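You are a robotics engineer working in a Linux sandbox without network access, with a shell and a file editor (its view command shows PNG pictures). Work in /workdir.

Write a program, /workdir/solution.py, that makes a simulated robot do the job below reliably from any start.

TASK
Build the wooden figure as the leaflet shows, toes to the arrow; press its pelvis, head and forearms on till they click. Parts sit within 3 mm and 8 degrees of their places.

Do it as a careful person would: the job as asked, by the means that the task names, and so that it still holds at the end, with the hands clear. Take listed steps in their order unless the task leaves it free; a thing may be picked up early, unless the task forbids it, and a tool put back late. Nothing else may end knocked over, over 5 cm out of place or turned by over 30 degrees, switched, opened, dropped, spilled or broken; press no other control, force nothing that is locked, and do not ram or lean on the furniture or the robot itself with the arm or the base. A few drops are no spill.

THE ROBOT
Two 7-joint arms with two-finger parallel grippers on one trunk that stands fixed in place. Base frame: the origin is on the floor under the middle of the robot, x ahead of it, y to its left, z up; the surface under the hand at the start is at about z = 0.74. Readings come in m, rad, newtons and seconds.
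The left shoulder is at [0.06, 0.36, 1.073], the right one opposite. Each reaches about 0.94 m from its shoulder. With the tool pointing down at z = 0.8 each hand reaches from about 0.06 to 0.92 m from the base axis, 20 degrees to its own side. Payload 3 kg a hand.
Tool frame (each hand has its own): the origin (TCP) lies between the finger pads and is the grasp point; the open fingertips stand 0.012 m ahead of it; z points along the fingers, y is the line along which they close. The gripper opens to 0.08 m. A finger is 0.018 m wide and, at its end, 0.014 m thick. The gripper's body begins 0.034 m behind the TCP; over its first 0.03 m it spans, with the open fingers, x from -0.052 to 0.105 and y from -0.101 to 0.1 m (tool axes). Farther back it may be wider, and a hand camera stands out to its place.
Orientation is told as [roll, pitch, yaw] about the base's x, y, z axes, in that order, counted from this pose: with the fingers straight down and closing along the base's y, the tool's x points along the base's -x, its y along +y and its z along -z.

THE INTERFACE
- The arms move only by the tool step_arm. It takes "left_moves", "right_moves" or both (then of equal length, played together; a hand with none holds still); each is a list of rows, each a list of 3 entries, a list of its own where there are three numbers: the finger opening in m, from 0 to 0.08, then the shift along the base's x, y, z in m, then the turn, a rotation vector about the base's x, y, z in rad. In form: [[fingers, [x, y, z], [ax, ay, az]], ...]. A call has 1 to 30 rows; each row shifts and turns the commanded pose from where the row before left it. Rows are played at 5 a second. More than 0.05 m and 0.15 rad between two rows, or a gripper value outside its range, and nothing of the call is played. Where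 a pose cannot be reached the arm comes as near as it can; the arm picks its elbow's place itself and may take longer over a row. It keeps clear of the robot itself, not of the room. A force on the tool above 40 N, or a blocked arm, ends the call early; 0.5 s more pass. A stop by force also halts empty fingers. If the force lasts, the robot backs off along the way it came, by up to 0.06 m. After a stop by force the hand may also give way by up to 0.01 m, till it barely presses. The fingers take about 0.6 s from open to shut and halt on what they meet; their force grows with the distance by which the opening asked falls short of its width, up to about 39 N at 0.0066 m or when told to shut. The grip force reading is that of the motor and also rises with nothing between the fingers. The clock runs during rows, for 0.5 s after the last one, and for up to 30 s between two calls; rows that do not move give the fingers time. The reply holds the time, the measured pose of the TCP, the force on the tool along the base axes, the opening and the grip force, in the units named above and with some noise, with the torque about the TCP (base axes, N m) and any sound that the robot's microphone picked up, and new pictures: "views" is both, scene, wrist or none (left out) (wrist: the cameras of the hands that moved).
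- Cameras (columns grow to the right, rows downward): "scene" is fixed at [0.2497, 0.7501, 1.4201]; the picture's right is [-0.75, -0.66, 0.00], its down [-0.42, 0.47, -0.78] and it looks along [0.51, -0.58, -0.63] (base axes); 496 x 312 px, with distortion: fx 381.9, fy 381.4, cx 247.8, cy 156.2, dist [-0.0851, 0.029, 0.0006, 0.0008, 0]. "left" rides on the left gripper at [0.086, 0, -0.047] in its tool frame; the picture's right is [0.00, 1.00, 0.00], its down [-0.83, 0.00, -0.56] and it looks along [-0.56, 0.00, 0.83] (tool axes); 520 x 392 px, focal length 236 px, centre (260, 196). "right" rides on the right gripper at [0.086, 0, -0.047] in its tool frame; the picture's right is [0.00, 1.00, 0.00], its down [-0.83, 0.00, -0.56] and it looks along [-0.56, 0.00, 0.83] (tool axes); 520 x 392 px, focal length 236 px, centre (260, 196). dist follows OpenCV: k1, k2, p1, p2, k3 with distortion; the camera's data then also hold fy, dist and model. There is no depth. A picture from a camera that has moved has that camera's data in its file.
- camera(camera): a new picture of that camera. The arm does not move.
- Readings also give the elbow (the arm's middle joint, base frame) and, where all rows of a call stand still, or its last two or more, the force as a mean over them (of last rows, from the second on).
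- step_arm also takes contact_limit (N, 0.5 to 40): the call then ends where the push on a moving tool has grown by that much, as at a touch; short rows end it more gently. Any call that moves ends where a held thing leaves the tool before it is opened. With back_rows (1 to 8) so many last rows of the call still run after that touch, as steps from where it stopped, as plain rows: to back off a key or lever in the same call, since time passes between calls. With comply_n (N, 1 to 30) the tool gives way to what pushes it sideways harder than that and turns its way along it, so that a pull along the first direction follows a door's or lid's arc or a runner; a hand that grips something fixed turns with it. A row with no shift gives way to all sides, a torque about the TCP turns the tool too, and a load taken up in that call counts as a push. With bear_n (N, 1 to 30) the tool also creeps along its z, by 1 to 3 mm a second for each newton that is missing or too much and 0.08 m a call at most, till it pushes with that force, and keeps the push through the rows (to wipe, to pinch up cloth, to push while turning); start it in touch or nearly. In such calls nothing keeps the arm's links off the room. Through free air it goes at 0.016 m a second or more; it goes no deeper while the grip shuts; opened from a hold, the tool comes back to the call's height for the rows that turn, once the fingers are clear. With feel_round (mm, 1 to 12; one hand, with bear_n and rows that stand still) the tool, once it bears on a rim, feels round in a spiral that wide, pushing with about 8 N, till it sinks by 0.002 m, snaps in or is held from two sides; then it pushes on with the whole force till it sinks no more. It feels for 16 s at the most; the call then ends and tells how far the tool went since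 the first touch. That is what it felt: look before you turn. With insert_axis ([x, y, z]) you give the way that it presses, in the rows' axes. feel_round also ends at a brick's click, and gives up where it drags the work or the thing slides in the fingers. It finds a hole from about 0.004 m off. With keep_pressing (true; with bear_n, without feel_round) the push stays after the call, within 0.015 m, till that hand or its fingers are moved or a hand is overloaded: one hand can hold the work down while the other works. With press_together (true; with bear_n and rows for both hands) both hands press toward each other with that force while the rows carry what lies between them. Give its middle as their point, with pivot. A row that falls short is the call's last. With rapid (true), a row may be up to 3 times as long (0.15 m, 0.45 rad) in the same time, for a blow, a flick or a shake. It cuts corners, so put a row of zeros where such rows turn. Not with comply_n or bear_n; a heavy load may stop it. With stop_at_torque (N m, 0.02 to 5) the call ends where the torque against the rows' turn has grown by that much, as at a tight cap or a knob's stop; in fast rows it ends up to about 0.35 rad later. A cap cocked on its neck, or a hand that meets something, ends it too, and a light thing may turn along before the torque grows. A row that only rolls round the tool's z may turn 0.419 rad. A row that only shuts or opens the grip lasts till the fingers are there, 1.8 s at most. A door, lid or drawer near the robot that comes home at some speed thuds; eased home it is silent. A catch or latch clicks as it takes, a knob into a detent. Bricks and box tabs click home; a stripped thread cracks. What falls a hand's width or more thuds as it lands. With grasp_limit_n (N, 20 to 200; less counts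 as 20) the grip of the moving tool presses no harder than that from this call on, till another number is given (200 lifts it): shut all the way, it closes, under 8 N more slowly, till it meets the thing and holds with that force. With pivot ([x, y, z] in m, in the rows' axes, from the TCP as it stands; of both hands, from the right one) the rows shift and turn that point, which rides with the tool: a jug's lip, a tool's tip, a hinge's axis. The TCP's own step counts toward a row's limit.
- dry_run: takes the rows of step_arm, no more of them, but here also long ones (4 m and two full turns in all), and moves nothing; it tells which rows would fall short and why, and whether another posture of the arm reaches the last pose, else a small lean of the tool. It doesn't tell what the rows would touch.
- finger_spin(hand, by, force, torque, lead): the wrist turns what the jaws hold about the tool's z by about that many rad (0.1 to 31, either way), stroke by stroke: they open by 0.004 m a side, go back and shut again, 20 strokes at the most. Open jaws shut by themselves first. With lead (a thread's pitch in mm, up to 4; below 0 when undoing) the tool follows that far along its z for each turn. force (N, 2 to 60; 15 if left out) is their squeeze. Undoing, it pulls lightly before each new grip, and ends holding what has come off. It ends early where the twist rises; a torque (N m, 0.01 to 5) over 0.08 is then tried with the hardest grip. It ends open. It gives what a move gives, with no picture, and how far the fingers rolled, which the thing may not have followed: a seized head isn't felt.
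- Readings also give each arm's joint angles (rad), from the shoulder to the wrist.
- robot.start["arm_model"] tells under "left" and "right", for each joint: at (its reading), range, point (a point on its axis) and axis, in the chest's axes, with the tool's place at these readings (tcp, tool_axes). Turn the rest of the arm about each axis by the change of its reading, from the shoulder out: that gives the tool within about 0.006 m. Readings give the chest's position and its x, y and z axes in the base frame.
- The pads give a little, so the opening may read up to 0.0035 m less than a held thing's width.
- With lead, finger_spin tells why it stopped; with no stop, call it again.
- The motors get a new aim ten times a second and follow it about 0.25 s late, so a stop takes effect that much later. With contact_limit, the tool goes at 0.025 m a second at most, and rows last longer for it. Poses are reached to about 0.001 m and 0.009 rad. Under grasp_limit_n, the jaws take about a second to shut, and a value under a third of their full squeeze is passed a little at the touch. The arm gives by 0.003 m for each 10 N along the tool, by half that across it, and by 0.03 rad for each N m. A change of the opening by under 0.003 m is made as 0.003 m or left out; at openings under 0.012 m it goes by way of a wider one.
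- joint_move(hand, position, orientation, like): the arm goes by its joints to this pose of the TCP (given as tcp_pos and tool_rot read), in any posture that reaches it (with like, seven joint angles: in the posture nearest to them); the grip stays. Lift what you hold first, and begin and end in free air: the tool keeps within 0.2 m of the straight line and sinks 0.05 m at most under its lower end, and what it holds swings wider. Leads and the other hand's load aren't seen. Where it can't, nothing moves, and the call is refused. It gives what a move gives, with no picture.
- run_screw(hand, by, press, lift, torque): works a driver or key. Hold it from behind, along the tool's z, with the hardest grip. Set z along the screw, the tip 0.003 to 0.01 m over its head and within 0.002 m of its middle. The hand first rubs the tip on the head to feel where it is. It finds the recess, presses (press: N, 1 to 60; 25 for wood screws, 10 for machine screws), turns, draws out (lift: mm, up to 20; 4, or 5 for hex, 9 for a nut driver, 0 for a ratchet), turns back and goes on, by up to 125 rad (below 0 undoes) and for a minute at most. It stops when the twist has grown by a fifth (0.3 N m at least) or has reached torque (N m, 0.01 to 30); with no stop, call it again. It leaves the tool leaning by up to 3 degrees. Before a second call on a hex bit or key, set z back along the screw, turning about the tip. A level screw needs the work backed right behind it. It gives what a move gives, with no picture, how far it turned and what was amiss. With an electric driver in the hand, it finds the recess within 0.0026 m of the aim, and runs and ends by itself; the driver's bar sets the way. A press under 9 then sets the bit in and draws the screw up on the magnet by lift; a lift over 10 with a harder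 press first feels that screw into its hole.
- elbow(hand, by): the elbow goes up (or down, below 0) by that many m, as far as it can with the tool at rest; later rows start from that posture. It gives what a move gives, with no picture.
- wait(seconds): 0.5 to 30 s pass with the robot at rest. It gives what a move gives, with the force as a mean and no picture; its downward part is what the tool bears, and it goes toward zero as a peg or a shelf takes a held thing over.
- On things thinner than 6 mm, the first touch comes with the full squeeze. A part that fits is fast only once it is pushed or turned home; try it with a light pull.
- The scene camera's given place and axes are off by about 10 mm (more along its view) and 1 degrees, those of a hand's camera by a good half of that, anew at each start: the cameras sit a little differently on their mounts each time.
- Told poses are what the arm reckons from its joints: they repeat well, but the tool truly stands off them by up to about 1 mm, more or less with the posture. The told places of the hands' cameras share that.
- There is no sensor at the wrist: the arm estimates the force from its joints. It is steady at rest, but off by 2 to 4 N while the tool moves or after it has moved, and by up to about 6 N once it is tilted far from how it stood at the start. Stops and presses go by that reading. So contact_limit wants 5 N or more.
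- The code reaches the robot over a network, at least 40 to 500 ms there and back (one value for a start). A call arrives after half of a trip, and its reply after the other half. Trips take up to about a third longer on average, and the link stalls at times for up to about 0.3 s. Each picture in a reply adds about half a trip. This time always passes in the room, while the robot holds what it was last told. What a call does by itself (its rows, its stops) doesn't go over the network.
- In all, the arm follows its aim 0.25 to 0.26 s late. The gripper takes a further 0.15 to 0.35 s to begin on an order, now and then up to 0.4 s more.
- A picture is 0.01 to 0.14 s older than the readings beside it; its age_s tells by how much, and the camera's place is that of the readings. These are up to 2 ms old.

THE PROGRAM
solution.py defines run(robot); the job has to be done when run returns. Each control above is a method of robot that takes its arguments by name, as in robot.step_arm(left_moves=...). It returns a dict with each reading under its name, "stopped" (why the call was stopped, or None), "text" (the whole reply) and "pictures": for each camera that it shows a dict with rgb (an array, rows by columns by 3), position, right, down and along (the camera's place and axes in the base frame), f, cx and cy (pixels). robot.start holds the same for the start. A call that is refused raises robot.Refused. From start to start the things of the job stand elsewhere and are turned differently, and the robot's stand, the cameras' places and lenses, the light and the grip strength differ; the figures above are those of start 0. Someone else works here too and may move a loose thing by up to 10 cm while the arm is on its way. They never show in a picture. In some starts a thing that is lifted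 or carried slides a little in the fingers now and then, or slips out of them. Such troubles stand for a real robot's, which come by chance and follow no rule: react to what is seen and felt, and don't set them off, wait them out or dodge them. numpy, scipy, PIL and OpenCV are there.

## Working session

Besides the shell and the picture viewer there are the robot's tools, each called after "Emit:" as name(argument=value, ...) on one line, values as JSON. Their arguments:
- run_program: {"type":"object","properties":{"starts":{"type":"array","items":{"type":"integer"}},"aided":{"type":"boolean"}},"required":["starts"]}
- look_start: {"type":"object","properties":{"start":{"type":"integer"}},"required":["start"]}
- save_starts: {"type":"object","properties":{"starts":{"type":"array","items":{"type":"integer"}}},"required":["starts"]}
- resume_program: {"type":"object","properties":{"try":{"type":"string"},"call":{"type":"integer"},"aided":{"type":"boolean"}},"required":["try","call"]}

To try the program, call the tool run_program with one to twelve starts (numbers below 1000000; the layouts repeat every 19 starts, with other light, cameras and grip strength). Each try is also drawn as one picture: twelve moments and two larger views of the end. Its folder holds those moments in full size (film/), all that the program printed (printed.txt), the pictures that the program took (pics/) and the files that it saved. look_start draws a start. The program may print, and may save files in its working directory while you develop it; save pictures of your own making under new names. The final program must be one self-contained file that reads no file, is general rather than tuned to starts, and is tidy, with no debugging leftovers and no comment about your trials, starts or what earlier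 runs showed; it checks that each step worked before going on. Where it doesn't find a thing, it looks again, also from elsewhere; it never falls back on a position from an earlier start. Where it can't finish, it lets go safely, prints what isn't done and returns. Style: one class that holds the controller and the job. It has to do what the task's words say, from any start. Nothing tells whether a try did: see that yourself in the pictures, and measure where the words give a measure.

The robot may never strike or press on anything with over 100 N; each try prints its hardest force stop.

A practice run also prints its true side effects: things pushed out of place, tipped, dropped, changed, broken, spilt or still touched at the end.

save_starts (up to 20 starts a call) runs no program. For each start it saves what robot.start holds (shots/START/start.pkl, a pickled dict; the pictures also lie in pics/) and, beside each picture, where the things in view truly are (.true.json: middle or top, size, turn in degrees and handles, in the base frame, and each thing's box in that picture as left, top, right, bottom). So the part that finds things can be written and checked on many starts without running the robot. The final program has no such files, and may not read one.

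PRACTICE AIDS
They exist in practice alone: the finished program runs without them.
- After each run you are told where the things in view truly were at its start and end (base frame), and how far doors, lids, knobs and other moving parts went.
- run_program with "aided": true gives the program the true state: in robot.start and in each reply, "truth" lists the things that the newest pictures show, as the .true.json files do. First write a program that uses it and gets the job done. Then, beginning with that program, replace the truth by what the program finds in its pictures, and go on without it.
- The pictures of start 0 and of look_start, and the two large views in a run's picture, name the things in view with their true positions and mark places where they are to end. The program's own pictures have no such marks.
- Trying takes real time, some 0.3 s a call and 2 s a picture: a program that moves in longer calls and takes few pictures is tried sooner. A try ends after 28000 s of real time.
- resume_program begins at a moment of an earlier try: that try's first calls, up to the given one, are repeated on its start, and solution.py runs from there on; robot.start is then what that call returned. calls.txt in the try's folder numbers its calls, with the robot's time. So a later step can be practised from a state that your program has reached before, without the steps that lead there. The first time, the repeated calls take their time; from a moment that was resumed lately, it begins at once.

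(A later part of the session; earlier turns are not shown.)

```bash
cd /workdir/dev; sed -n 341,672p job.py
```

```text
        """Move a part to a free spot, if a hand can do so with a grasp that costs less than the limit."""
        plan = self.plan(part, self.free_spots(part, *shunned))
        if not plan or plan.grasp.cost > limit:
            return False
        self.pick(plan)
        self.put_down(plan.hand, self.free_spots(part, *shunned))
        return True

    def clear_round(self, part, works):
        """Move away those loose parts near this one without which something works; tells whether any was moved."""
        place = middle_of(part)
        blockers = sorted(self.loose(part), key=lambda p: np.linalg.norm(middle_of(p) - place))[:6]
        if not works(blockers):
            return False
        if any(works([blocker]) and self.set_aside(blocker, place) for blocker in blockers):
            return True
        for spared in blockers[::-1]:
            fewer = [blocker for blocker in blockers if blocker is not spared]
            blockers = fewer if works(fewer) else blockers
        return any([self.set_aside(blocker, place) for blocker in blockers])

    def uncover(self, part, goals):
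        return self.clear_round(part, lambda blockers: self.plan(part, goals, blockers))

    def fetch(self, seat):
        """Take a part into a hand in such a way that it can go on the seat; gives the hand."""
        for _ in range(4):
            parts = [part for part in self.loose() if part.kind == seat.kind]
            plans = [plan for plan in (self.plan(part, goals_of(seat)) for part in parts) if plan]
            if plans:
                plan = min(plans, key=lambda plan: plan.cost)
                self.pick(plan)
                return plan.hand
            if not any(self.set_aside(part) or self.uncover(part, self.free_spots(part)) for part in parts):
                break
        self.suspect(seat.kind, home_of(seat))
        raise Stuck(f"no {seat.kind} can be taken")

    def empty_hands(self):
        """Draw the hands out of tight places and put down what they hold."""
        for hand, part in self.held.items():
            if part:
                self.fingers(hand, 0.0, 1)
                gone = not self.holds(hand)
                if gone or part.mounted and part is not self.base:
                    self.held[hand] = None
                    self.fingers(hand, part.width + 0.008, 4)
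                if gone:
                    part.T, self.in_doubt = part.T if part.mounted else None, True
            if self.way_out[hand] is not None:
                self.slide(hand, self.way_out[hand], step=0.005, contact_limit=20)
                self.way_out[hand] = None
        for hand, part in self.held.items():
            if part:
                self.put_down(hand, self.free_spots(part))

    def lower(self, hand):
        """Get rid of a part that can't be brought anywhere: straight down till it touches, open, and up again."""
        high = self.tool(hand)
        self.slide(hand, shifted(high, (TABLE + 0.012 - high[2, 3]) * Z), contact_limit=8)
        self.fingers(hand, self.held[hand].width + 0.012, 4)
        self.held[hand] = None
        self.slide(hand, high, contact_limit=15)

    def persist(self, step, *arguments, tries=8):
        """Do a step; after a mishap empty the hands, find what is astray and try another way. Gives what is amiss, if anything."""
        self.shunned = []
        for _ in range(tries):
            try:
                self.empty_hands()
                if self.in_doubt:
                    self.search()
                return step(*arguments)
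            except (Stuck, self.robot.Refused, ValueError, cv2.error) as mishap:
                amiss = str(mishap)
                print(f"Mishap: {amiss}.")
                self.shunned += [self.last_goal] if self.last_goal else []
        return amiss

    # ---- the figure ----

    def crowds(self, part, sites, room=None):
        """Whether a loose part would be under the base at each site, or too near the figure to be gripped."""
        if room is None:
            room = 0.018 if part.kind in ROUND and abs(part.T[2, 2]) > 0.95 else 0.03
        return cKDTree(apply(part.T, SHAPES[part.kind].skin)[:, :2]).query(sites[..., :2])[0] < 0.068 + room

    def shut_off(self, part):
        """Whether the figure, once it has grown as far as this part, would keep both arms from it."""
        seats = list(self.seats.values())
        seats = [seat for seat in seats[:max(k for k, seat in enumerate(seats) if seat.kind == part.kind)] if seat.kind != part.kind]
        points = np.vstack([self.fixtures] + [apply(facing(self.site) @ seat.on_base, SHAPES[seat.kind].skin) for seat in seats])
        grasps = self.grasps(part, points)
        for grasp in grasps:
            grasp.after = shifted(grasp.tool, LIFT * Z)
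        return not any(len(self.reachable(hand, grasps, points, cKDTree(points))) > 1 for hand in HANDS)

    def move_base(self, place):
        """Stand the base at a place with its arrow toward the robot, in two goes if need be; tells whether it stands so."""
        goals = [table_goal(facing(place) @ turn(Z, yaw), 4 * abs(yaw) + 2 * bool(yaw)) for yaw in np.radians(np.arange(-180, 180, 30))]
        for _ in range(4):
            shift, twist = gap(self.base.T, facing(place))
            if np.linalg.norm(shift) < 0.012 and abs(twist[2]) < 0.12:
                return True
            plan = self.plan(self.base, goals) or self.uncover(self.base, goals) and self.plan(self.base, goals)
            if not plan:
                break
            self.pick(plan)
            self.put_down(plan.hand, goals)
        return False

    def remove(self, part):
        """Set a part aside, and first what keeps the gripper from it; tells whether that was possible."""
        return self.set_aside(part) or self.uncover(part, self.free_spots(part)) and self.set_aside(part)

    def make_way(self, part):
        """Move the base aside if it keeps the arms from a good grip on a part."""
        def cost(base_pose):
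            stood, self.base.T = self.base.T, base_pose
            plan = self.plan(part, self.free_spots(part))
            self.base.T = stood
            return plan.grasp.cost if plan else 100

        places, enough = self.base_places(0.5, 0.078), cost(None) + 1.5
        while len(places) and cost(self.base.T) > enough:
            place = places[np.linalg.norm(places - self.site, axis=1).argmin()]
            if cost(facing(place)) < enough:
                self.move_base(place)
            places = places[np.linalg.norm(places - place, axis=1) > 0.035]

    def set_base(self):
        """Clear a site where both hands can work, fetch forward what the figure would shut off, and stand the base there."""
        if self.base.T is None:
            self.lose(self.base, "can't be found")
        if not upright(self.base.T) and self.remove(self.base):
            self.search()
        places = self.base_places(0.15)
        cost = 2 * abs(places[:, 0] - 0.6) + 3 * abs(places[:, 1]) + 0.08 * sum(self.crowds(part, places) for part in self.loose())
        while np.isfinite(cost.min(initial=np.inf)):
            self.site = places[cost.argmin()]
            awkward = [part for part in sorted(self.loose(), key=lambda part: part.T[0, 3])
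                       if self.crowds(part, self.site) or behind(middle_of(part), self.site, 0.4) and self.shut_off(part)]
            for part in [part for part in awkward if not self.set_aside(part, limit=3.0)]:
                self.make_way(part)
                self.remove(part)
            if not any(self.crowds(part, self.site, 0.008) for part in self.loose()) and self.move_base(self.site):
                return
            cost[np.linalg.norm(places - self.site, axis=1) < 0.025] = np.inf
        raise Stuck("the base can't be stood in reach")

    def tool_over(self, hand, seat, height, aside=(0, 0, 0)):
        """The tool pose that holds its part so high over the seat, shifted and turned aside if need be."""
        return home_of(seat) @ pose([*aside[:2], height]) @ turn(Z, seat.spin + aside[2]) @ inv(self.held[hand].grip)

    def over_seat(self, hand, seat):
        """Where the held part's hole is, seen from its seat."""
        return (inv(home_of(seat)) @ self.tool(hand) @ self.held[hand].grip)[:3, 3]

    def sink(self, hand, seat, height, step):
        """Push the held part along its pin down to a height, giving way to the pin; tells whether it got there freely."""
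        goal = shifted(self.tool(hand), (height - self.over_seat(hand, seat)[2]) * home_of(seat)[:3, 2])
        return not self.slide(hand, goal, step=step, contact_limit=9, comply_n=2)["stopped"]

    def thread(self, hand, seat):
        """Slip the held part over the tip of its pin and on as far as the hand may go, feeling for the hole if need be."""
        way, carrier, tip = self.way_to(hand, goals_of(seat)), seat.carrier.part, apply(seat.at, seat.pin * Z)
        part, seat.spin, views = self.held[hand], way.goal.spin, self.views_from(hand, way)
        deepest = max(way.height, 0.003) if seat.kind in CLICKING else way.height
        self.measure_mounted(carrier, views)
        turns = [(0, 0, 1), (0, 0, -1)] * (seat.kind in ("pelvis", "chest"))
        for aside in np.array([(0, 0, 0), (0, 0, 0), *turns, (1, 0, 0), (-1, 0, 0), (0, 1, 0), (0, -1, 0)]) * [0.0015, 0.0015, 0.09]:
            self.check_grip(hand)
            self.way_out[hand] = self.tool_over(hand, seat, way.goal.hover)
            self.measure_mounted(carrier, views + [self.look(hand, self.tool_over(hand, seat, seat.pin + 0.014))], tip)
            self.check_grip(hand)
            self.slide(hand, self.tool_over(hand, seat, seat.pin + 0.003, aside), step=0.005, contact_limit=9)
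            free = self.sink(hand, seat, seat.pin - 0.007, 0.0008)
            self.look(hand)
            *off, height = self.over_seat(hand, seat)
            if np.hypot(*off) < 0.0035 and height < seat.pin - 0.005:
                if free and deepest < seat.pin - 0.008:
                    self.sink(hand, seat, deepest, 0.003)
                return
            self.slide(hand, shifted(self.tool(hand), (seat.pin + 0.014 - height) * home_of(seat)[:3, 2]), step=0.005)
            views = [self.look(hand, T) for T in way.viewpoints]
        raise Stuck(f"the {seat.kind} doesn't go on its pin")

    def press(self, hand, seat, clicks):
        """Press the held part home, harder each time, till so many clicks have been heard in all."""
        rows = [[0.0, list(-0.0006 * home_of(seat)[:3, 2]), [0, 0, 0]]] * 14
        for force in (12, 22, 32):
            yielding = {"comply_n": 2} if seat.kind != "forearm" else {}
            self.call("step_arm", **{hand + "_moves": rows}, contact_limit=force, **yielding)
            if self.clicks >= clicks:
                return

    def assume(self, seat, part):
        seat.part, part.T, part.height = part, home_of(seat) @ turn(Z, seat.spin), TABLE + seat.on_base[2, 3]
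        part.mounted, part.carrier, part.sure = True, seat.carrier.part, False

    def confirm(self, seat, *views, least=0.55):
        """Whether a seat's part is seen on it, in these views or in new ones; if not, it counts as gone astray."""
        part = seat.part
        part.sure = bool(views) and self.sits(part, views, least)
        if not part.sure:
            views = self.views_of(middle_of(part), 2, 0.5)
            self.measure_mounted(part.carrier, views)
            part.sure = self.sits(part, views, least)
        if not part.sure:
            seat.part, part.mounted, part.T = None, False, None
        return part.sure

    def mount(self, seat, *views):
        """Put a part on its seat and see that it sits there; one that is found nowhere else may be on it already."""
        if seat.kind == "forearm" and not (seat.carrier.part and seat.carrier.part.sure):
            self.mount(seat.carrier)
        astray = [part for part in self.parts if part.kind == seat.kind and part.T is None]
        if astray and not seat.part:
            self.assume(seat, astray[0])
            if self.confirm(seat, least=0.35 if seat.threaded else 0.55):
                return
        if not seat.part:
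            hand = self.fetch(seat)
            part, clicks, seat.threaded = self.held[hand], self.clicks, False
            self.thread(hand, seat)
            self.assume(seat, part)
            seat.threaded = True
            if seat.kind in CLICKING:
                self.press(hand, seat, clicks + 1)
            views = [self.let_go(hand)]
        if not self.confirm(seat, *views):
            self.suspect(seat.kind, home_of(seat))
            raise Stuck(f"the {seat.kind} doesn't sit on its pin")

    def fasten(self):
        """Press the clicking parts again, the last one first, till each of them has been heard to take."""
        seats = [seat for seat in self.seats.values() if seat.kind in CLICKING and seat.part]
        for seat in seats[::-1]:
            plan = self.clicks < len(seats) and self.plan(seat.part, None)
            if plan:
                self.grip(plan)
                self.press(plan.hand, seat, len(seats))
                self.let_go(plan.hand)
        if self.clicks < len(seats):
            raise Stuck("no click was heard")

    def inspect(self):
        """See that the head and the arms are still on, and put back what is not."""
        views = self.views_of(middle_of(self.seats["neck"].part), 2, 0.5)
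        self.measure_mounted(self.seats["chest"].part, views)
        for seat in self.seats.values():
            if seat.kind in ("head", "upper arm", "forearm"):
                self.mount(seat, *views)
        self.fasten()

    def foot_angle(self, seat):
        """Look at a foot on its rod and tell by how much its toes are turned outward."""
        views = self.views_of(apply(home_of(seat), [0, -0.01, 0.008]), 2, 0.9)
        self.measure_mounted(self.base, views)
        self.find_spin(seat.part, views)
        return (seat.side * gap(home_of(seat), seat.part.T)[1][2] + 1.2) % (2 * np.pi) - 1.2

    def stroke(self, seat, start, end, ignored=()):
        """The best way to turn a foot with a fingertip against its side or, where there is no room, on its instep; or None."""
        points, side, way = self.obstacles(seat.part, *ignored), seat.side, np.sign(start - end)
        tree, choices = cKDTree(points), []
        for on_top, opening, tilt, flip in itertools.product((False, True), (0.03, 0.06), (0.3, 0.5), (1, -1)):
            reach = opening / 2 + 0.007
            place = [side * reach, -0.022, 0.0101] if on_top else [side * way * (reach + 0.017), -0.028, 0.0025 + 0.009 * np.sin(tilt)]
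            touch = backed(frame(place, [0, np.sin(tilt), -np.cos(tilt)], flip * Y), 0.012)
            angles = np.linspace(start, end - 0.35 * way, 4) if on_top else np.linspace(start + 0.2 * way, end, 4)
            arc = [home_of(seat) @ turn(Z, side * angle) @ touch for angle in angles]
            chain = [backed(arc[0], 0.05), *arc, backed(arc[-1], 0.05)]
            room = self.gripper_room(chain, opening, points).min()
            for hand in HANDS if room > 0.002 else ():
                (posture,), (cost,) = self.reach(hand, [chain], tree)
                choices.append((cost + 9 * on_top + 0.5 * self.parked(hand) - 50 * room, hand, posture, chain, opening, on_top))
        return min((choice for choice in choices if np.isfinite(choice[0])), key=lambda choice: choice[0], default=None)

    def nudge(self, seat, start, end):
        """Turn a foot on its rod from one angle to another."""
        while not (stroke := self.stroke(seat, start, end)):
            if not self.clear_round(self.base, lambda blockers: self.stroke(seat, start, end, blockers)):
                raise Stuck(f"the {seat.name} can't be reached")
        (_, hand, posture, chain, opening, on_top), side, way = stroke, seat.side, np.sign(start - end)
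        self.travel(hand, chain[0], posture)
        self.fingers(hand, opening, 1)
        self.way_out[hand] = chain[0]
        if self.slide(hand, backed(chain[1], 0.004 * on_top), step=0.005, contact_limit=9)["stopped"]:
            raise Stuck(f"a finger met something on its way to the {seat.name}")
        self.way_out[hand] = chain[-1]
        self.slide(hand, *[backed(T, -0.0012 * on_top) for T in chain[1:-1]], step=0.004)
        self.slide(hand, shifted(chain[-2], 0.002 * side * way * home_of(seat)[:3, 0] * (not on_top)), chain[-1], step=0.008)
        self.way_out[hand] = None

    def square(self, seat):
        """Turn a foot till its toes point the arrow's way."""
        aim, angle = 0.02, self.foot_angle(seat)
        for _ in range(6):
            if abs(angle) < 0.06:
                return
            end = max(aim, angle - 1.2) if angle > 0 else 0.0
            self.nudge(seat, angle, end)
            before, angle = angle, self.foot_angle(seat)
            if end == aim and before > 0 and abs(angle) < 0.2:
                aim += 0.01 - angle
        raise Stuck(f"the {seat.name} doesn't turn to the arrow")

    def steps(self):
        """What is to be done, in order: the words for it, the method and its seats, and whether all later steps need it."""
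        squaring = [(f"turn the {hand} foot to the arrow", self.square, [self.seats[hand + " foot"]], False) for hand in HANDS]
        steps = [("find the parts", self.explore, [], True), ("stand the base in reach", self.set_base, [], True)]
        for seat in list(self.seats.values())[1:]:
            steps += squaring * (seat.kind == "pelvis") + [(f"put the {seat.name} on", self.mount, [seat], True)]
            steps += [step for step in squaring if step[2][0] is seat]
            steps += [("press the clicking parts home", self.fasten, [], False)] * (seat.kind in CLICKING)
        return steps + squaring + [("see that the figure stands whole", self.inspect, [], False)]

    def build(self):
        steps, undone = self.steps(), {}
        for k, (words, method, seats, needed) in enumerate(steps):
            undone[words] = self.persist(method, *seats, tries=8 if needed else 3)
            if undone[words] and needed:
                undone.update({later[0]: "not begun" for later in steps[k + 1:]})
                break
        for hand in HANDS:
            self.in_doubt = False
            undone[f"take the {hand} hand away"] = self.persist(self.park, hand, tries=3)
        for hand in HANDS:
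            if self.held[hand]:
                self.lower(hand)
        print("\n".join(f"Not done: {words} ({amiss})." for words, amiss in undone.items() if amiss) or "The figure is built.")
```

```bash
cd /workdir/dev; cat motion.py; cat shapes.py
```

```text
from shapes import *
from scipy.spatial import cKDTree
from scipy.sparse.csgraph import dijkstra
import itertools

HANDS = {"left": 1, "right": -1}
OPEN = 0.08
WALL_GAP = 0.02
MOUNT = frame([0.086, 0, -0.047], [-0.56, 0, 0.83], Y)


class Stuck(Exception):
    """A step could not be done as planned."""


def euler(R):
    """Roll, pitch and yaw of a tool orientation, as the robot tells them."""
    R = R @ TOOL_DOWN
    roll = np.arctan2(R[2, 1], R[2, 2])
    R = R @ turn(X, -roll)[:3, :3]
    return [roll, np.arctan2(-R[2, 0], R[2, 2]), np.arctan2(-R[0, 1], R[1, 1])]


def shifted(T, by):
    return pose(T[:3, 3] + by, T[:3, :3])


def gap(A, B):
    """The shift and the turn, in base axes, that lead from pose A to pose B."""
    return B[:3, 3] - A[:3, 3], Rotation.from_matrix(B[:3, :3] @ A[:3, :3].T).as_rotvec()


def aimed(eye, at, heading):
    """The tool pose that puts its camera at eye, looking at a point, with the fingers toward heading."""
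    along = unit(np.subtract(at, eye))
    return frame(eye, along, np.cross(heading, along)) @ inv(MOUNT)


def arm_balls(arm, q):
    """Centres and radii of balls around the forearm, the wrist and (the last five) the gripper."""
    points, axes, tool = forward(arm, q)
    elbow, wrist = points[:, 3], points[:, 4]
    along, inward = arm["axes"][0, 2] * axes[:, 4], arm["axes"][0, 2] * axes[:, 5]
    forearm = [(0, -0.005, 0.058), (0, 0.04, 0.06), (0, 0.085, 0.06), (0.06, 0.08, 0.055), (0.12, 0.06, 0.06), (0.18, 0.035, 0.065),
               (0.24, 0.005, 0.066), (0.31, 0, 0.068)]
    balls = [(wrist - back * along + aside * inward, radius) for back, aside, radius in forearm]
    balls += [(elbow + side * 0.06 * axes[:, 3], 0.075) for side in (1, -1)]
    local = [((0, 0, -0.2), 0.055), ((0, 0, -0.25), 0.05), ((0, 0, -0.01), 0.035), ((0, 0, -0.09), 0.06),
             ((0, 0.07, -0.08), 0.055), ((0, -0.07, -0.08), 0.055), ((0.08, 0, -0.055), 0.035)]
    balls += [(tool[:, :3, 3] + tool[:, :3, :3] @ centre, radius) for centre, radius in local]
    return np.stack([centre for centre, _ in balls], 1), np.array([radius for _, radius in balls]), tool


def other(hand):
    return "right" if hand == "left" else "left"


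def backed(T, by):
    """A tool pose drawn back along the fingers."""
    return T @ pose([0, 0, -by])


class Motion:
    def __init__(self, robot):
        self.robot = robot
        self.state = dict(robot.start)
        self.clicks = 0
        self.arms = {hand: arm_from(robot.start, hand) for hand in HANDS}
        self.opening = {hand: OPEN for hand in HANDS}
        self.held = {hand: None for hand in HANDS}
        self.trail = {hand: [self.joints(hand)] for hand in HANDS}
        self.parking = {}
        for hand, side in HANDS.items():
            q, cost = postures(self.arms[hand], frame([0.34, 0.38 * side, 1.14], -Z, -X)[None])
            self.parking[hand] = q[0, cost.argmin()]
        self.random = np.random.default_rng(0)
        self.way_out = {hand: None for hand in HANDS}
        self.last_goal, self.shunned = None, []
        self.parts = [SimpleNamespace(number=k, kind=kind, T=None, mounted=kind == "base", carrier=None, height=TABLE, sure=True)
                      for k, kind in enumerate(STOCK)]
        self.base, self.boards = self.parts[0], []
        self.mount_error = {hand: np.zeros(6) for hand in HANDS}
        self.gains = {hand: np.ones(3) for hand in HANDS}
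        self.unseen = np.zeros((0, 3))
        self.fixtures = block(np.arange(0.3, 1.0, 0.02), np.arange(-0.6, 0.7, 0.02), [TABLE + 0.19])
        self.fixtures[(self.fixtures[:, 0] > 0.75) & (self.fixtures[:, 1] > -0.05), 2] = TABLE + 0.25
        self.front, self.back, self.end = 0.3, 1.0, -0.52

    # ---- moving ----

    def call(self, control, **arguments):
        reply = getattr(self.robot, control)(**arguments)
        self.state.update(reply)
        heard = " ".join(line for line in reply["text"].splitlines() if line.startswith("heard"))
        self.clicks += heard.count("snap") + heard.count("click") - heard.count("pop")
        return reply

    def tool(self, hand):
        rotation = Rotation.from_euler("xyz", self.state[hand + "_tool_rot"]).as_matrix()
        return pose(self.state[hand + "_tcp_pos"], rotation @ TOOL_DOWN)

    def joints(self, hand):
        return np.array(self.state[hand + "_joint angles"])

    def width(self, hand):
        return self.state[hand + "_grip_width"]

    def rows(self, hand, goals, step):
        """Rows that lead the tool from pose to pose in straight lines."""
        rows = []
        for here, goal in zip([self.tool(hand)] + goals, goals):
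            shift, twist = gap(here, goal)
            count = min(int(max(np.linalg.norm(shift) / step, np.linalg.norm(twist) / 0.08)) + 1, 29 // len(goals))
            rows += [[self.opening[hand], list(shift / count), list(twist / count)]] * count
        return rows + [[self.opening[hand], [0, 0, 0], [0, 0, 0]]]

    def slide(self, hand, *goals, step=0.015, **options):
        return self.call("step_arm", **{hand + "_moves": self.rows(hand, list(goals), step)}, **options)

    def fingers(self, hand, opening, rows=3, **options):
        self.opening[hand] = opening
        return self.call("step_arm", **{hand + "_moves": [[opening, [0, 0, 0], [0, 0, 0]]] * rows}, **options)

    def standing(self, *ignored):
        """The parts whose places are known and that are in no hand."""
        return [part for part in self.parts if part.T is not None and part not in ignored + tuple(self.held.values())]

    def obstacles(self, *ignored):
        """Points on the easel, the pegs and the known parts, and where something unseen may be."""
        return np.vstack([self.fixtures, self.unseen] + [apply(part.T, SHAPES[part.kind].skin) for part in self.standing(*ignored)])

    def level(self, points):
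        """The height of what lies under points: the table, a board or the figure's base."""
        z = np.where(board_distance(self.boards, points) < 0.002, BOARD, TABLE)
        if self.base in self.standing():
            z = np.where(np.linalg.norm(points[..., :2] - self.base.T[:2, 3], axis=-1) < 0.069, TABLE + 0.022, z)
        return z

    def wall_distance(self, points):
        return np.minimum(self.back - points[..., 0], points[..., 1] - self.end + WALL_GAP)

    def gripper_room(self, tools, opening, points):
        """How far the gripper stays from the points, the table and the walls at each tool pose, up to 3 cm."""
        tools, boxes = np.array(tools), gripper_boxes(opening)
        corners = np.vstack([block(*box.T) for box in boxes])
        low, high = corners.min(0) - 0.03, corners.max(0) + 0.03
        middle = tools[:, :3, 3] - 0.08 * tools[:, :3, 2]
        points = points[((points > middle.min(0) - 0.19) & (points < middle.max(0) + 0.19)).all(1)]
        room = []
        for T in tools:
            local = (points - T[:3, 3]) @ T[:3, :3]
            local = local[((local > low) & (local < high)).all(1)]
            room.append(box_distance(boxes, local).min(initial=0.03))
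        placed = corners @ tools[:, :3, :3].transpose(0, 2, 1) + tools[:, None, :3, 3]
        return np.minimum(room, np.minimum(placed[..., 2] - self.level(placed) + 0.002, self.wall_distance(placed) - 0.005).min(1))

    def arm_room(self, hand, q, tree):
        """How far the arm behind the gripper stays from obstacles, walls and the other arm in each posture."""
        centres, radii, _ = arm_balls(self.arms[hand], q)
        second = other(hand)
        aside = self.joints(second) if self.held[second] else self.parking[second]
        apart = np.linalg.norm(centres[:, :, None] - arm_balls(self.arms[second], aside[None])[0], axis=-1) - radii[:, None] - radii
        centres, radii = centres[:, :-5], radii[:-5]
        near = np.minimum(tree.query(centres, distance_upper_bound=0.12)[0], self.wall_distance(centres))
        near = np.minimum(near, centres[..., 2] - BOARD)
        return np.minimum((near - radii).min(1), apart.min((1, 2)))

    def room(self, hand, q, space):
        """How far the whole arm stays from everything in each posture; what it holds is also kept over the table."""
        tools, tree = forward(self.arms[hand], q)[2], space.tree
        room = np.minimum(self.arm_room(hand, q, tree), self.gripper_room(tools, self.width(hand), tree.data))
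        part = self.held[hand]
        if part:
            skin = apply(part.grip, SHAPES[part.kind].skin[::3]) @ tools[:, :3, :3].transpose(0, 2, 1) + tools[:, None, :3, 3]
            near = np.minimum(tree.query(skin, distance_upper_bound=0.03)[0], skin[..., 2] - BOARD)
            room = np.min([room, near.min(1), self.wall_distance(skin).min(1), tools[:, 0, 3] - self.front + space.overhang], 0)
            if part.kind == "base":
                room[(tools @ part.grip)[:, 2, 2] < (self.tool(hand) @ part.grip)[2, 2] - 0.04] = -1
        return room

    def reach(self, hand, chains, tree):
        """For each chain of nearby tool poses, the best posture at its first pose and its cost (infinite: none)."""
        arm, chains = self.arms[hand], np.array(chains)
        q, cost = postures(arm, chains[:, 0])
        cost = cost + 0.05 * abs(q - self.joints(hand)).max(2)
        for T in (T for side, T in self.shunned if side == hand):
            cost += 1.5 * np.exp(-(((chains[:, 0] - T) * [2, 2, 2, 20]) ** 2).sum((1, 2)))[:, None]
        which = np.nonzero(np.isfinite(cost))
        if len(which[0]):
            following = q[which]
            room = self.arm_room(hand, following, tree)
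            fine = room > 0.012
            for k in range(1, chains.shape[1]):
                before = following
                following, met = settle(arm, chains[which[0], k], before, 7, margin=0.08, pull=0.0)
                fine &= met & (abs(following - before).max(1) < 0.7) & (self.arm_room(hand, following, tree) > 0.005)
            cost[which] = np.where(fine, cost[which] + 30 * np.maximum(0.04 - room, 0), np.inf)
        best = cost.argmin(1)
        return q[np.arange(len(q)), best], cost.min(1)

    def waypoints(self, hand, start, goal, scatter):
        """The start, the goal, and raised, withdrawn or earlier postures to go by, strewn wider with scatter."""
        arm, seeds, vias = self.arms[hand], [], []
        for q, T in zip((start, goal), forward(arm, np.array([start, goal]))[2]):
            inward = unit((arm["points"][0] - T[:3, 3]) * [1, 1, 0])
            for back, rise, draw in [(0.05, 0.02, 0), (0, 0.08, 0), (0.03, 0.16, 0.03), (0.08, 0.05, 0.1), (0, 0.27, 0.12)] * (1 + 2 * scatter):
                vias.append(shifted(backed(T, back), rise * Z + draw * inward + self.random.normal(0, 0.025 * scatter, 3)))
                seeds.append(q + self.random.normal(0, 0.1 * scatter, 7))
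        q, met = settle(arm, np.array(vias), np.array(seeds), 12, margin=0.1, pull=0.0)
        hubs = start + self.random.uniform(0, 1, (16, 7)) * (goal - start)
        hubs[:, :4] += self.random.uniform(0.3, 1, (16, 1)) * ([0.0, -0.3, 0.0, 2.0] - hubs[:, :4])
        return np.vstack([start, goal, q[met], hubs, self.parking[hand], *self.trail[hand][-5:]])

    def passable(self, hand, ends, rooms, space):
        """Whether the joints can go straight from one posture to another; rooms tell how tight the two ends are."""
        count = int(np.clip(np.linalg.norm((ends[1] - ends[0]) * [40, 40, 30, 30, 18, 18, 8]), 4, 60))
        q, steps = np.linspace(*ends, count), np.arange(count)
        track = forward(self.arms[hand], q)[2][:, :3, 3]
        swing = np.linalg.norm(track - np.linspace(track[0], track[-1], count), axis=1).max()
        first, last = rooms - 0.2 * abs(rooms)
        need = np.minimum(first + 0.002 * (steps - 1), last + 0.002 * (steps[::-1] - 1))
        need = np.clip(need, min(0.003, rooms.min() - 0.001), space.margin)
        return (swing < 0.19 and track[:, 2].min() > track[[0, -1], 2].min() - 0.04
                and all((self.room(hand, q[k::3], space) >= need[k::3]).all() for k in range(3)))

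    def travel(self, hand, goal, posture=None):
        """Go to a tool pose in free air by the joints, round whatever is in the way; an idle other hand goes aside."""
        if not self.held[other(hand)] and posture is not self.parking[hand]:
            self.park(other(hand))
        tree, self.last_goal = cKDTree(self.obstacles()), (hand, goal)
        if posture is None:
            (posture,), (cost,) = self.reach(hand, [[goal]], tree)
            if not np.isfinite(cost):
                raise Stuck("a pose is out of reach")
        for scatter, margin, overhang in ((0, 0.02, 0.01), (1, 0.015, 0.04), (1, 0.01, 0.1), (2, 0.005, 0.3)):
            if self.route(hand, goal, posture, SimpleNamespace(tree=tree, scatter=scatter, margin=margin, overhang=overhang)):
                return
        raise Stuck("there is no free way")

    def route(self, hand, goal, posture, space):
        """Look for the shortest free chain of joint moves to a posture and follow it; tells whether there was one."""
        nodes = self.waypoints(hand, self.joints(hand), posture, space.scatter)
        tools, rooms = forward(self.arms[hand], nodes)[2], self.room(hand, nodes, space)
        tools[1] = goal
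        length, checked, here = abs(nodes[:, None] - nodes).max(2) + 0.7, set(), 0
        length[2:, 2:] += 4 * np.maximum(TABLE + 0.4 - np.minimum.outer(tools[2:, 2, 3], tools[2:, 2, 3]), 0)
        if self.held[hand]:
            length += 8 * np.maximum(tools[:, 2, 3] - tools[:2, 2, 3].max() - 0.07, 0)
        length[2:][rooms[2:] < 0.6 * space.margin] = np.inf
        while here != 1:
            onward, legs = dijkstra(length.T, indices=1, return_predecessors=True)[1], []
            if onward[here] < 0 or len(checked) > 150 * (1 + space.scatter):
                return False
            while not legs or legs[-1][1] != 1:
                at = legs[-1][1] if legs else here
                legs.append((at, onward[at]))
            unchecked = [leg for leg in legs if leg not in checked]
            if unchecked:
                leg = unchecked[-1]
                checked.add(leg)
                if not self.passable(hand, nodes[list(leg)], rooms[list(leg)], space):
                    length[leg] = np.inf
                continue
            ahead = onward[here]
            try:
                reply = self.call("joint_move", hand=hand, position=list(tools[ahead, :3, 3]),
                                  orientation=euler(tools[ahead, :3, :3]), like=list(nodes[ahead]))
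            except self.robot.Refused:
                length[here, ahead] = np.inf
                continue
            if reply["stopped"]:
                raise Stuck("the arm was stopped on its way")
            self.trail[hand].append(self.joints(hand))
            here = ahead
        return True

    def parked(self, hand):
        return abs(self.joints(hand) - self.parking[hand]).max() < 0.1

    def park(self, hand):
        if not self.parked(hand):
            self.travel(hand, forward(self.arms[hand], self.parking[hand][None])[2][0], self.parking[hand])
from kin import *
from scipy.spatial import ConvexHull
from types import SimpleNamespace

TABLE = 0.74
BOARD = TABLE + 0.008
NOTHING, WOOD, HOLE, STEEL, DISC, PRINT = range(6)
ARM_SLOPE = np.radians(40)


def lathe(profile, depth=1.0, power=2.0, corners=20):
    """Corners of a body along z from (height, half width) pairs; depth and power make it oval or boxy."""
    a = np.arange(corners) * 2 * np.pi / corners
    ring = np.column_stack([np.cos(a), np.sin(a)])
    ring = np.sign(ring) * abs(ring) ** (2 / power) * [1, depth]
    return np.vstack([np.column_stack([ring * r, np.full(corners, z)]) for z, r in profile])


def ball(centre, radius, low=-1.0, high=1.0):
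    a = np.linspace(np.arcsin(low), np.arcsin(high), 8)
    return lathe(zip(radius * np.sin(a), radius * np.cos(a) + 0.01)) * 1.01 + centre


def block(xs, ys, zs):
    return np.array([(x, y, z) for x in xs for y in ys for z in zs], float)


def mouth(z, radius, x=0.0):
    return HOLE, lathe([(z - 0.1, radius), (z + 0.1, radius)], corners=16) + [x, 0, 0]


def pin(low, high, radius):
    return lathe([(low, radius), (high - radius, radius), (high - 0.3 * radius, 0.75 * radius), (high, 0.3 * radius)], corners=10)


def shoulder(side):
    """The frame of a shoulder pin on the chest, in mm."""
    return frame([29 * side, 0, 41.3], [np.cos(ARM_SLOPE) * side, 0, np.sin(ARM_SLOPE)], [side, 0, -1])


def convex(material, corners):
    """A convex piece from points in mm."""
    hull = ConvexHull(corners / 1000)
    corners = hull.points[hull.vertices]
    centre = (corners.min(0) + corners.max(0)) / 2
    cones = hull.points[hull.simplices] - centre
    inside = centre + np.average(cones.sum(1) / 4, 0, abs(np.linalg.det(cones)))
    return SimpleNamespace(material=material, corners=corners, faces=np.unique(hull.equations.round(6), axis=0),
                           inside=inside, volume=hull.volume,
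                           centre=centre, radius=np.linalg.norm(corners - centre, axis=1).max())


def moved(piece, T):
    normals = piece.faces[:, :3] @ T[:3, :3].T
    return SimpleNamespace(material=piece.material, corners=apply(T, piece.corners), centre=apply(T, piece.centre),
                           faces=np.column_stack([normals, piece.faces[:, 3] - normals @ T[:3, 3]]), radius=piece.radius)


def skin_of(piece, step):
    """Points spread over a piece's surface."""
    grid = block(*[np.linspace(a, b, int((b - a) / step) + 2) for a, b in zip(piece.corners.min(0), piece.corners.max(0))])
    depth = grid @ piece.faces[:, :3].T + piece.faces[:, 3]
    return (grid - depth.max(1, keepdims=True) * piece.faces[depth.argmax(1), :3])[abs(depth.max(1)) < step / 2]


def shape(*pieces):
    pieces = [convex(*piece) for piece in pieces]
    skin = [skin_of(piece, 0.008 if piece.material == DISC else 0.004) for piece in pieces if piece.material not in (HOLE, PRINT)]
    wood = [piece for piece in pieces if piece.material in (WOOD, DISC)]
    middle = np.average([piece.inside for piece in wood], 0, [piece.volume for piece in wood])
    return SimpleNamespace(pieces=pieces, skin=np.vstack(skin), middle=middle, volume=sum(piece.volume for piece in wood))


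def tube(profile, hole):
    return shape((WOOD, lathe(profile)), mouth(0, hole), mouth(profile[-1][0], hole))


FOOTPRINT = np.vstack([lathe([(22, 7), (22.3, 7)]) + [x, y, 0] for x in (-5, 5) for y in (7, -32)])
SHAPES = {
    "base": shape((DISC, lathe([(0, 68), (20, 68), (22, 66)], corners=40)),
                  (PRINT, FOOTPRINT + [14, 0, 0]), (PRINT, FOOTPRINT - [14, 0, 0]),
                  (PRINT, np.vstack([block([-7.5, 7.5], [-43], [22, 22.3]), block([0], [-56], [22, 22.3])])),
                  (STEEL, pin(22, 184, 2) + [14, 0, 0]), (STEEL, pin(22, 184, 2) - [14, 0, 0])),
    "foot": shape((WOOD, block([-9, 9], [-7.3, 10], [0, 14.8])),
                  (WOOD, np.vstack([block([-9, 9], [-7.3], [0, 14.8]), block([-9.8, 9.8], [-26.3], [0, 8.7]),
                                    block([-6, 6], [-34.8], [0, 6])])), mouth(0, 3.3), mouth(15, 3.3)),
    "shin": tube([(0, 6.3), (3, 7.3), (40, 10.3), (50, 9.8), (55, 9.1), (58, 7.5)], 3.3),
    "knee": shape((WOOD, ball([0, 0, 7], 8.8, -0.79, 0.79)), mouth(0, 3.3), mouth(14, 3.3)),
    "thigh": tube([(0, 7.4), (3, 8.6), (27, 11.25), (40, 12.2), (48, 12.1), (54, 10.8), (58, 7.2)], 3.3),
    "pelvis": shape((WOOD, lathe([(0, 23.5), (4, 26.5), (10, 27.1), (17, 26.5), (26, 24.1), (32, 20.1)], 0.564, 3.0, 32)),
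                    (STEEL, block([-3, 3], [-3, 3], [32, 127])), mouth(0, 3.3, 14), mouth(0, 3.3, -14)),
    "waist": tube([(0, 9.1), (2.6, 11.3), (5.5, 12.55), (8.3, 13.05), (11.1, 12.55), (14, 11.3), (16.6, 9.1)], 4.9),
    "chest": shape((WOOD, lathe([(0, 17.9), (10, 21.7), (20, 23.8), (32, 25.8), (42, 25.8), (47, 24.9), (50.6, 23)], 0.62, 2.6, 28)),
                   *[(WOOD, ball(shoulder(side)[:3, 3], 9.5)) for side in (1, -1)],
                   *[(STEEL, apply(shoulder(side), pin(9, 27.5, 2.3))) for side in (1, -1)],
                   *[(HOLE, block([-3.8, 3.8], [-3.8, 3.8], [z - 0.1, z + 0.1])) for z in (0, 50.6)]),
    "neck": tube([(0, 7.3), (1.5, 8.5), (10.5, 8.5), (12, 7.3)], 4.9),
    "head": shape((WOOD, lathe([(0, 8), (5, 11), (12, 13.1), (19.5, 14.45), (26, 14.55), (32, 13.4), (37.5, 10.1), (40.5, 5.3),
                                (41.7, 1.5)])), mouth(0, 4.9)),
    "upper arm": shape((WOOD, lathe([(0, 7), (3, 8.4), (10, 9.1), (25, 8.6), (42, 7.1)])), (WOOD, ball([0, 0, 45.8], 7.2, -0.8, 0.7)),
                       (STEEL, pin(50.8, 61.5, 2.4)), mouth(0, 3.3)),
    "forearm": shape((WOOD, lathe([(0, 6.4), (3, 7.4), (10, 7.8), (38, 5.4)])), (WOOD, ball([0, 0, 40.3], 5.1)),
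                     (WOOD, ball([0, 0, 0], 1) * [8.6, 4.3, 15.2] + [0, 0, 55.6]), mouth(0, 3)),
}
ROD_ROOM = [convex(WOOD, lathe([(22, 8), (120, 8)]))]
STOCK = ["base", "pelvis", "waist", "chest", "neck", "head"] + 2 * ["foot", "shin", "knee", "thigh", "upper arm", "forearm"]


def pierce(piece, T, origin, rays):
    """How far along each ray the piece at pose T is met; infinite where it is missed."""
    origin, rays = apply(inv(T), origin), rays @ T[:3, :3]
    depth = np.full(len(rays), np.inf)
    near = np.linalg.norm(np.cross(piece.centre - origin, unit(rays)), axis=1) < piece.radius
    if near.any():
        slope = rays[near] @ piece.faces[:, :3].T + 1e-12
        reach = -(piece.faces[:, :3] @ origin + piece.faces[:, 3]) / slope
        enter, leave = np.where(slope < 0, reach, 0).max(1), np.where(slope > 0, reach, np.inf).min(1)
        depth[near] = np.where(enter < leave, enter, np.inf)
    return depth


def gripper_boxes(opening):
    """Boxes (low and high corner, tool frame) around the gripper; the first four are the fingers."""
    w = opening * 500
    fingers = [[(-9, w, -10), (9, w + 15, 12)], [(-11, w + 2, -34), (11, w + 27, -10)]]
    fingers += [[(a[0], -b[1], a[2]), (b[0], -a[1], b[2])] for a, b in fingers]
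    body = [[(-21, -102, -100), (21, 102, -34)], [(-53, -17, -100), (0, 17, -44)], [(0, -9, -105), (90, 9, -55)],
            [(64, -16, -70), (107, 16, -33)], [(-48, -48, -200), (48, 48, -95)], [(-25, -102, -145), (25, 102, -95)]]
    return np.array(fingers + body) / 1000


def box_distance(boxes, points):
    """Distance of each point from the nearest of the boxes."""
    points = points.astype(np.float32)[..., None, :]
    gap = np.maximum(np.maximum(boxes[:, 0].astype(np.float32) - points, points - boxes[:, 1].astype(np.float32)), 0)
    return np.sqrt(np.einsum("...i,...i", gap, gap).min(-1))


def board_distance(boards, points):
    """How far points lie beside the nearest board; below zero over it."""
    return np.min([(abs(apply(inv(T), points)[..., :2]) - half).max(-1) for T, half in boards], 0, initial=1.0)
```

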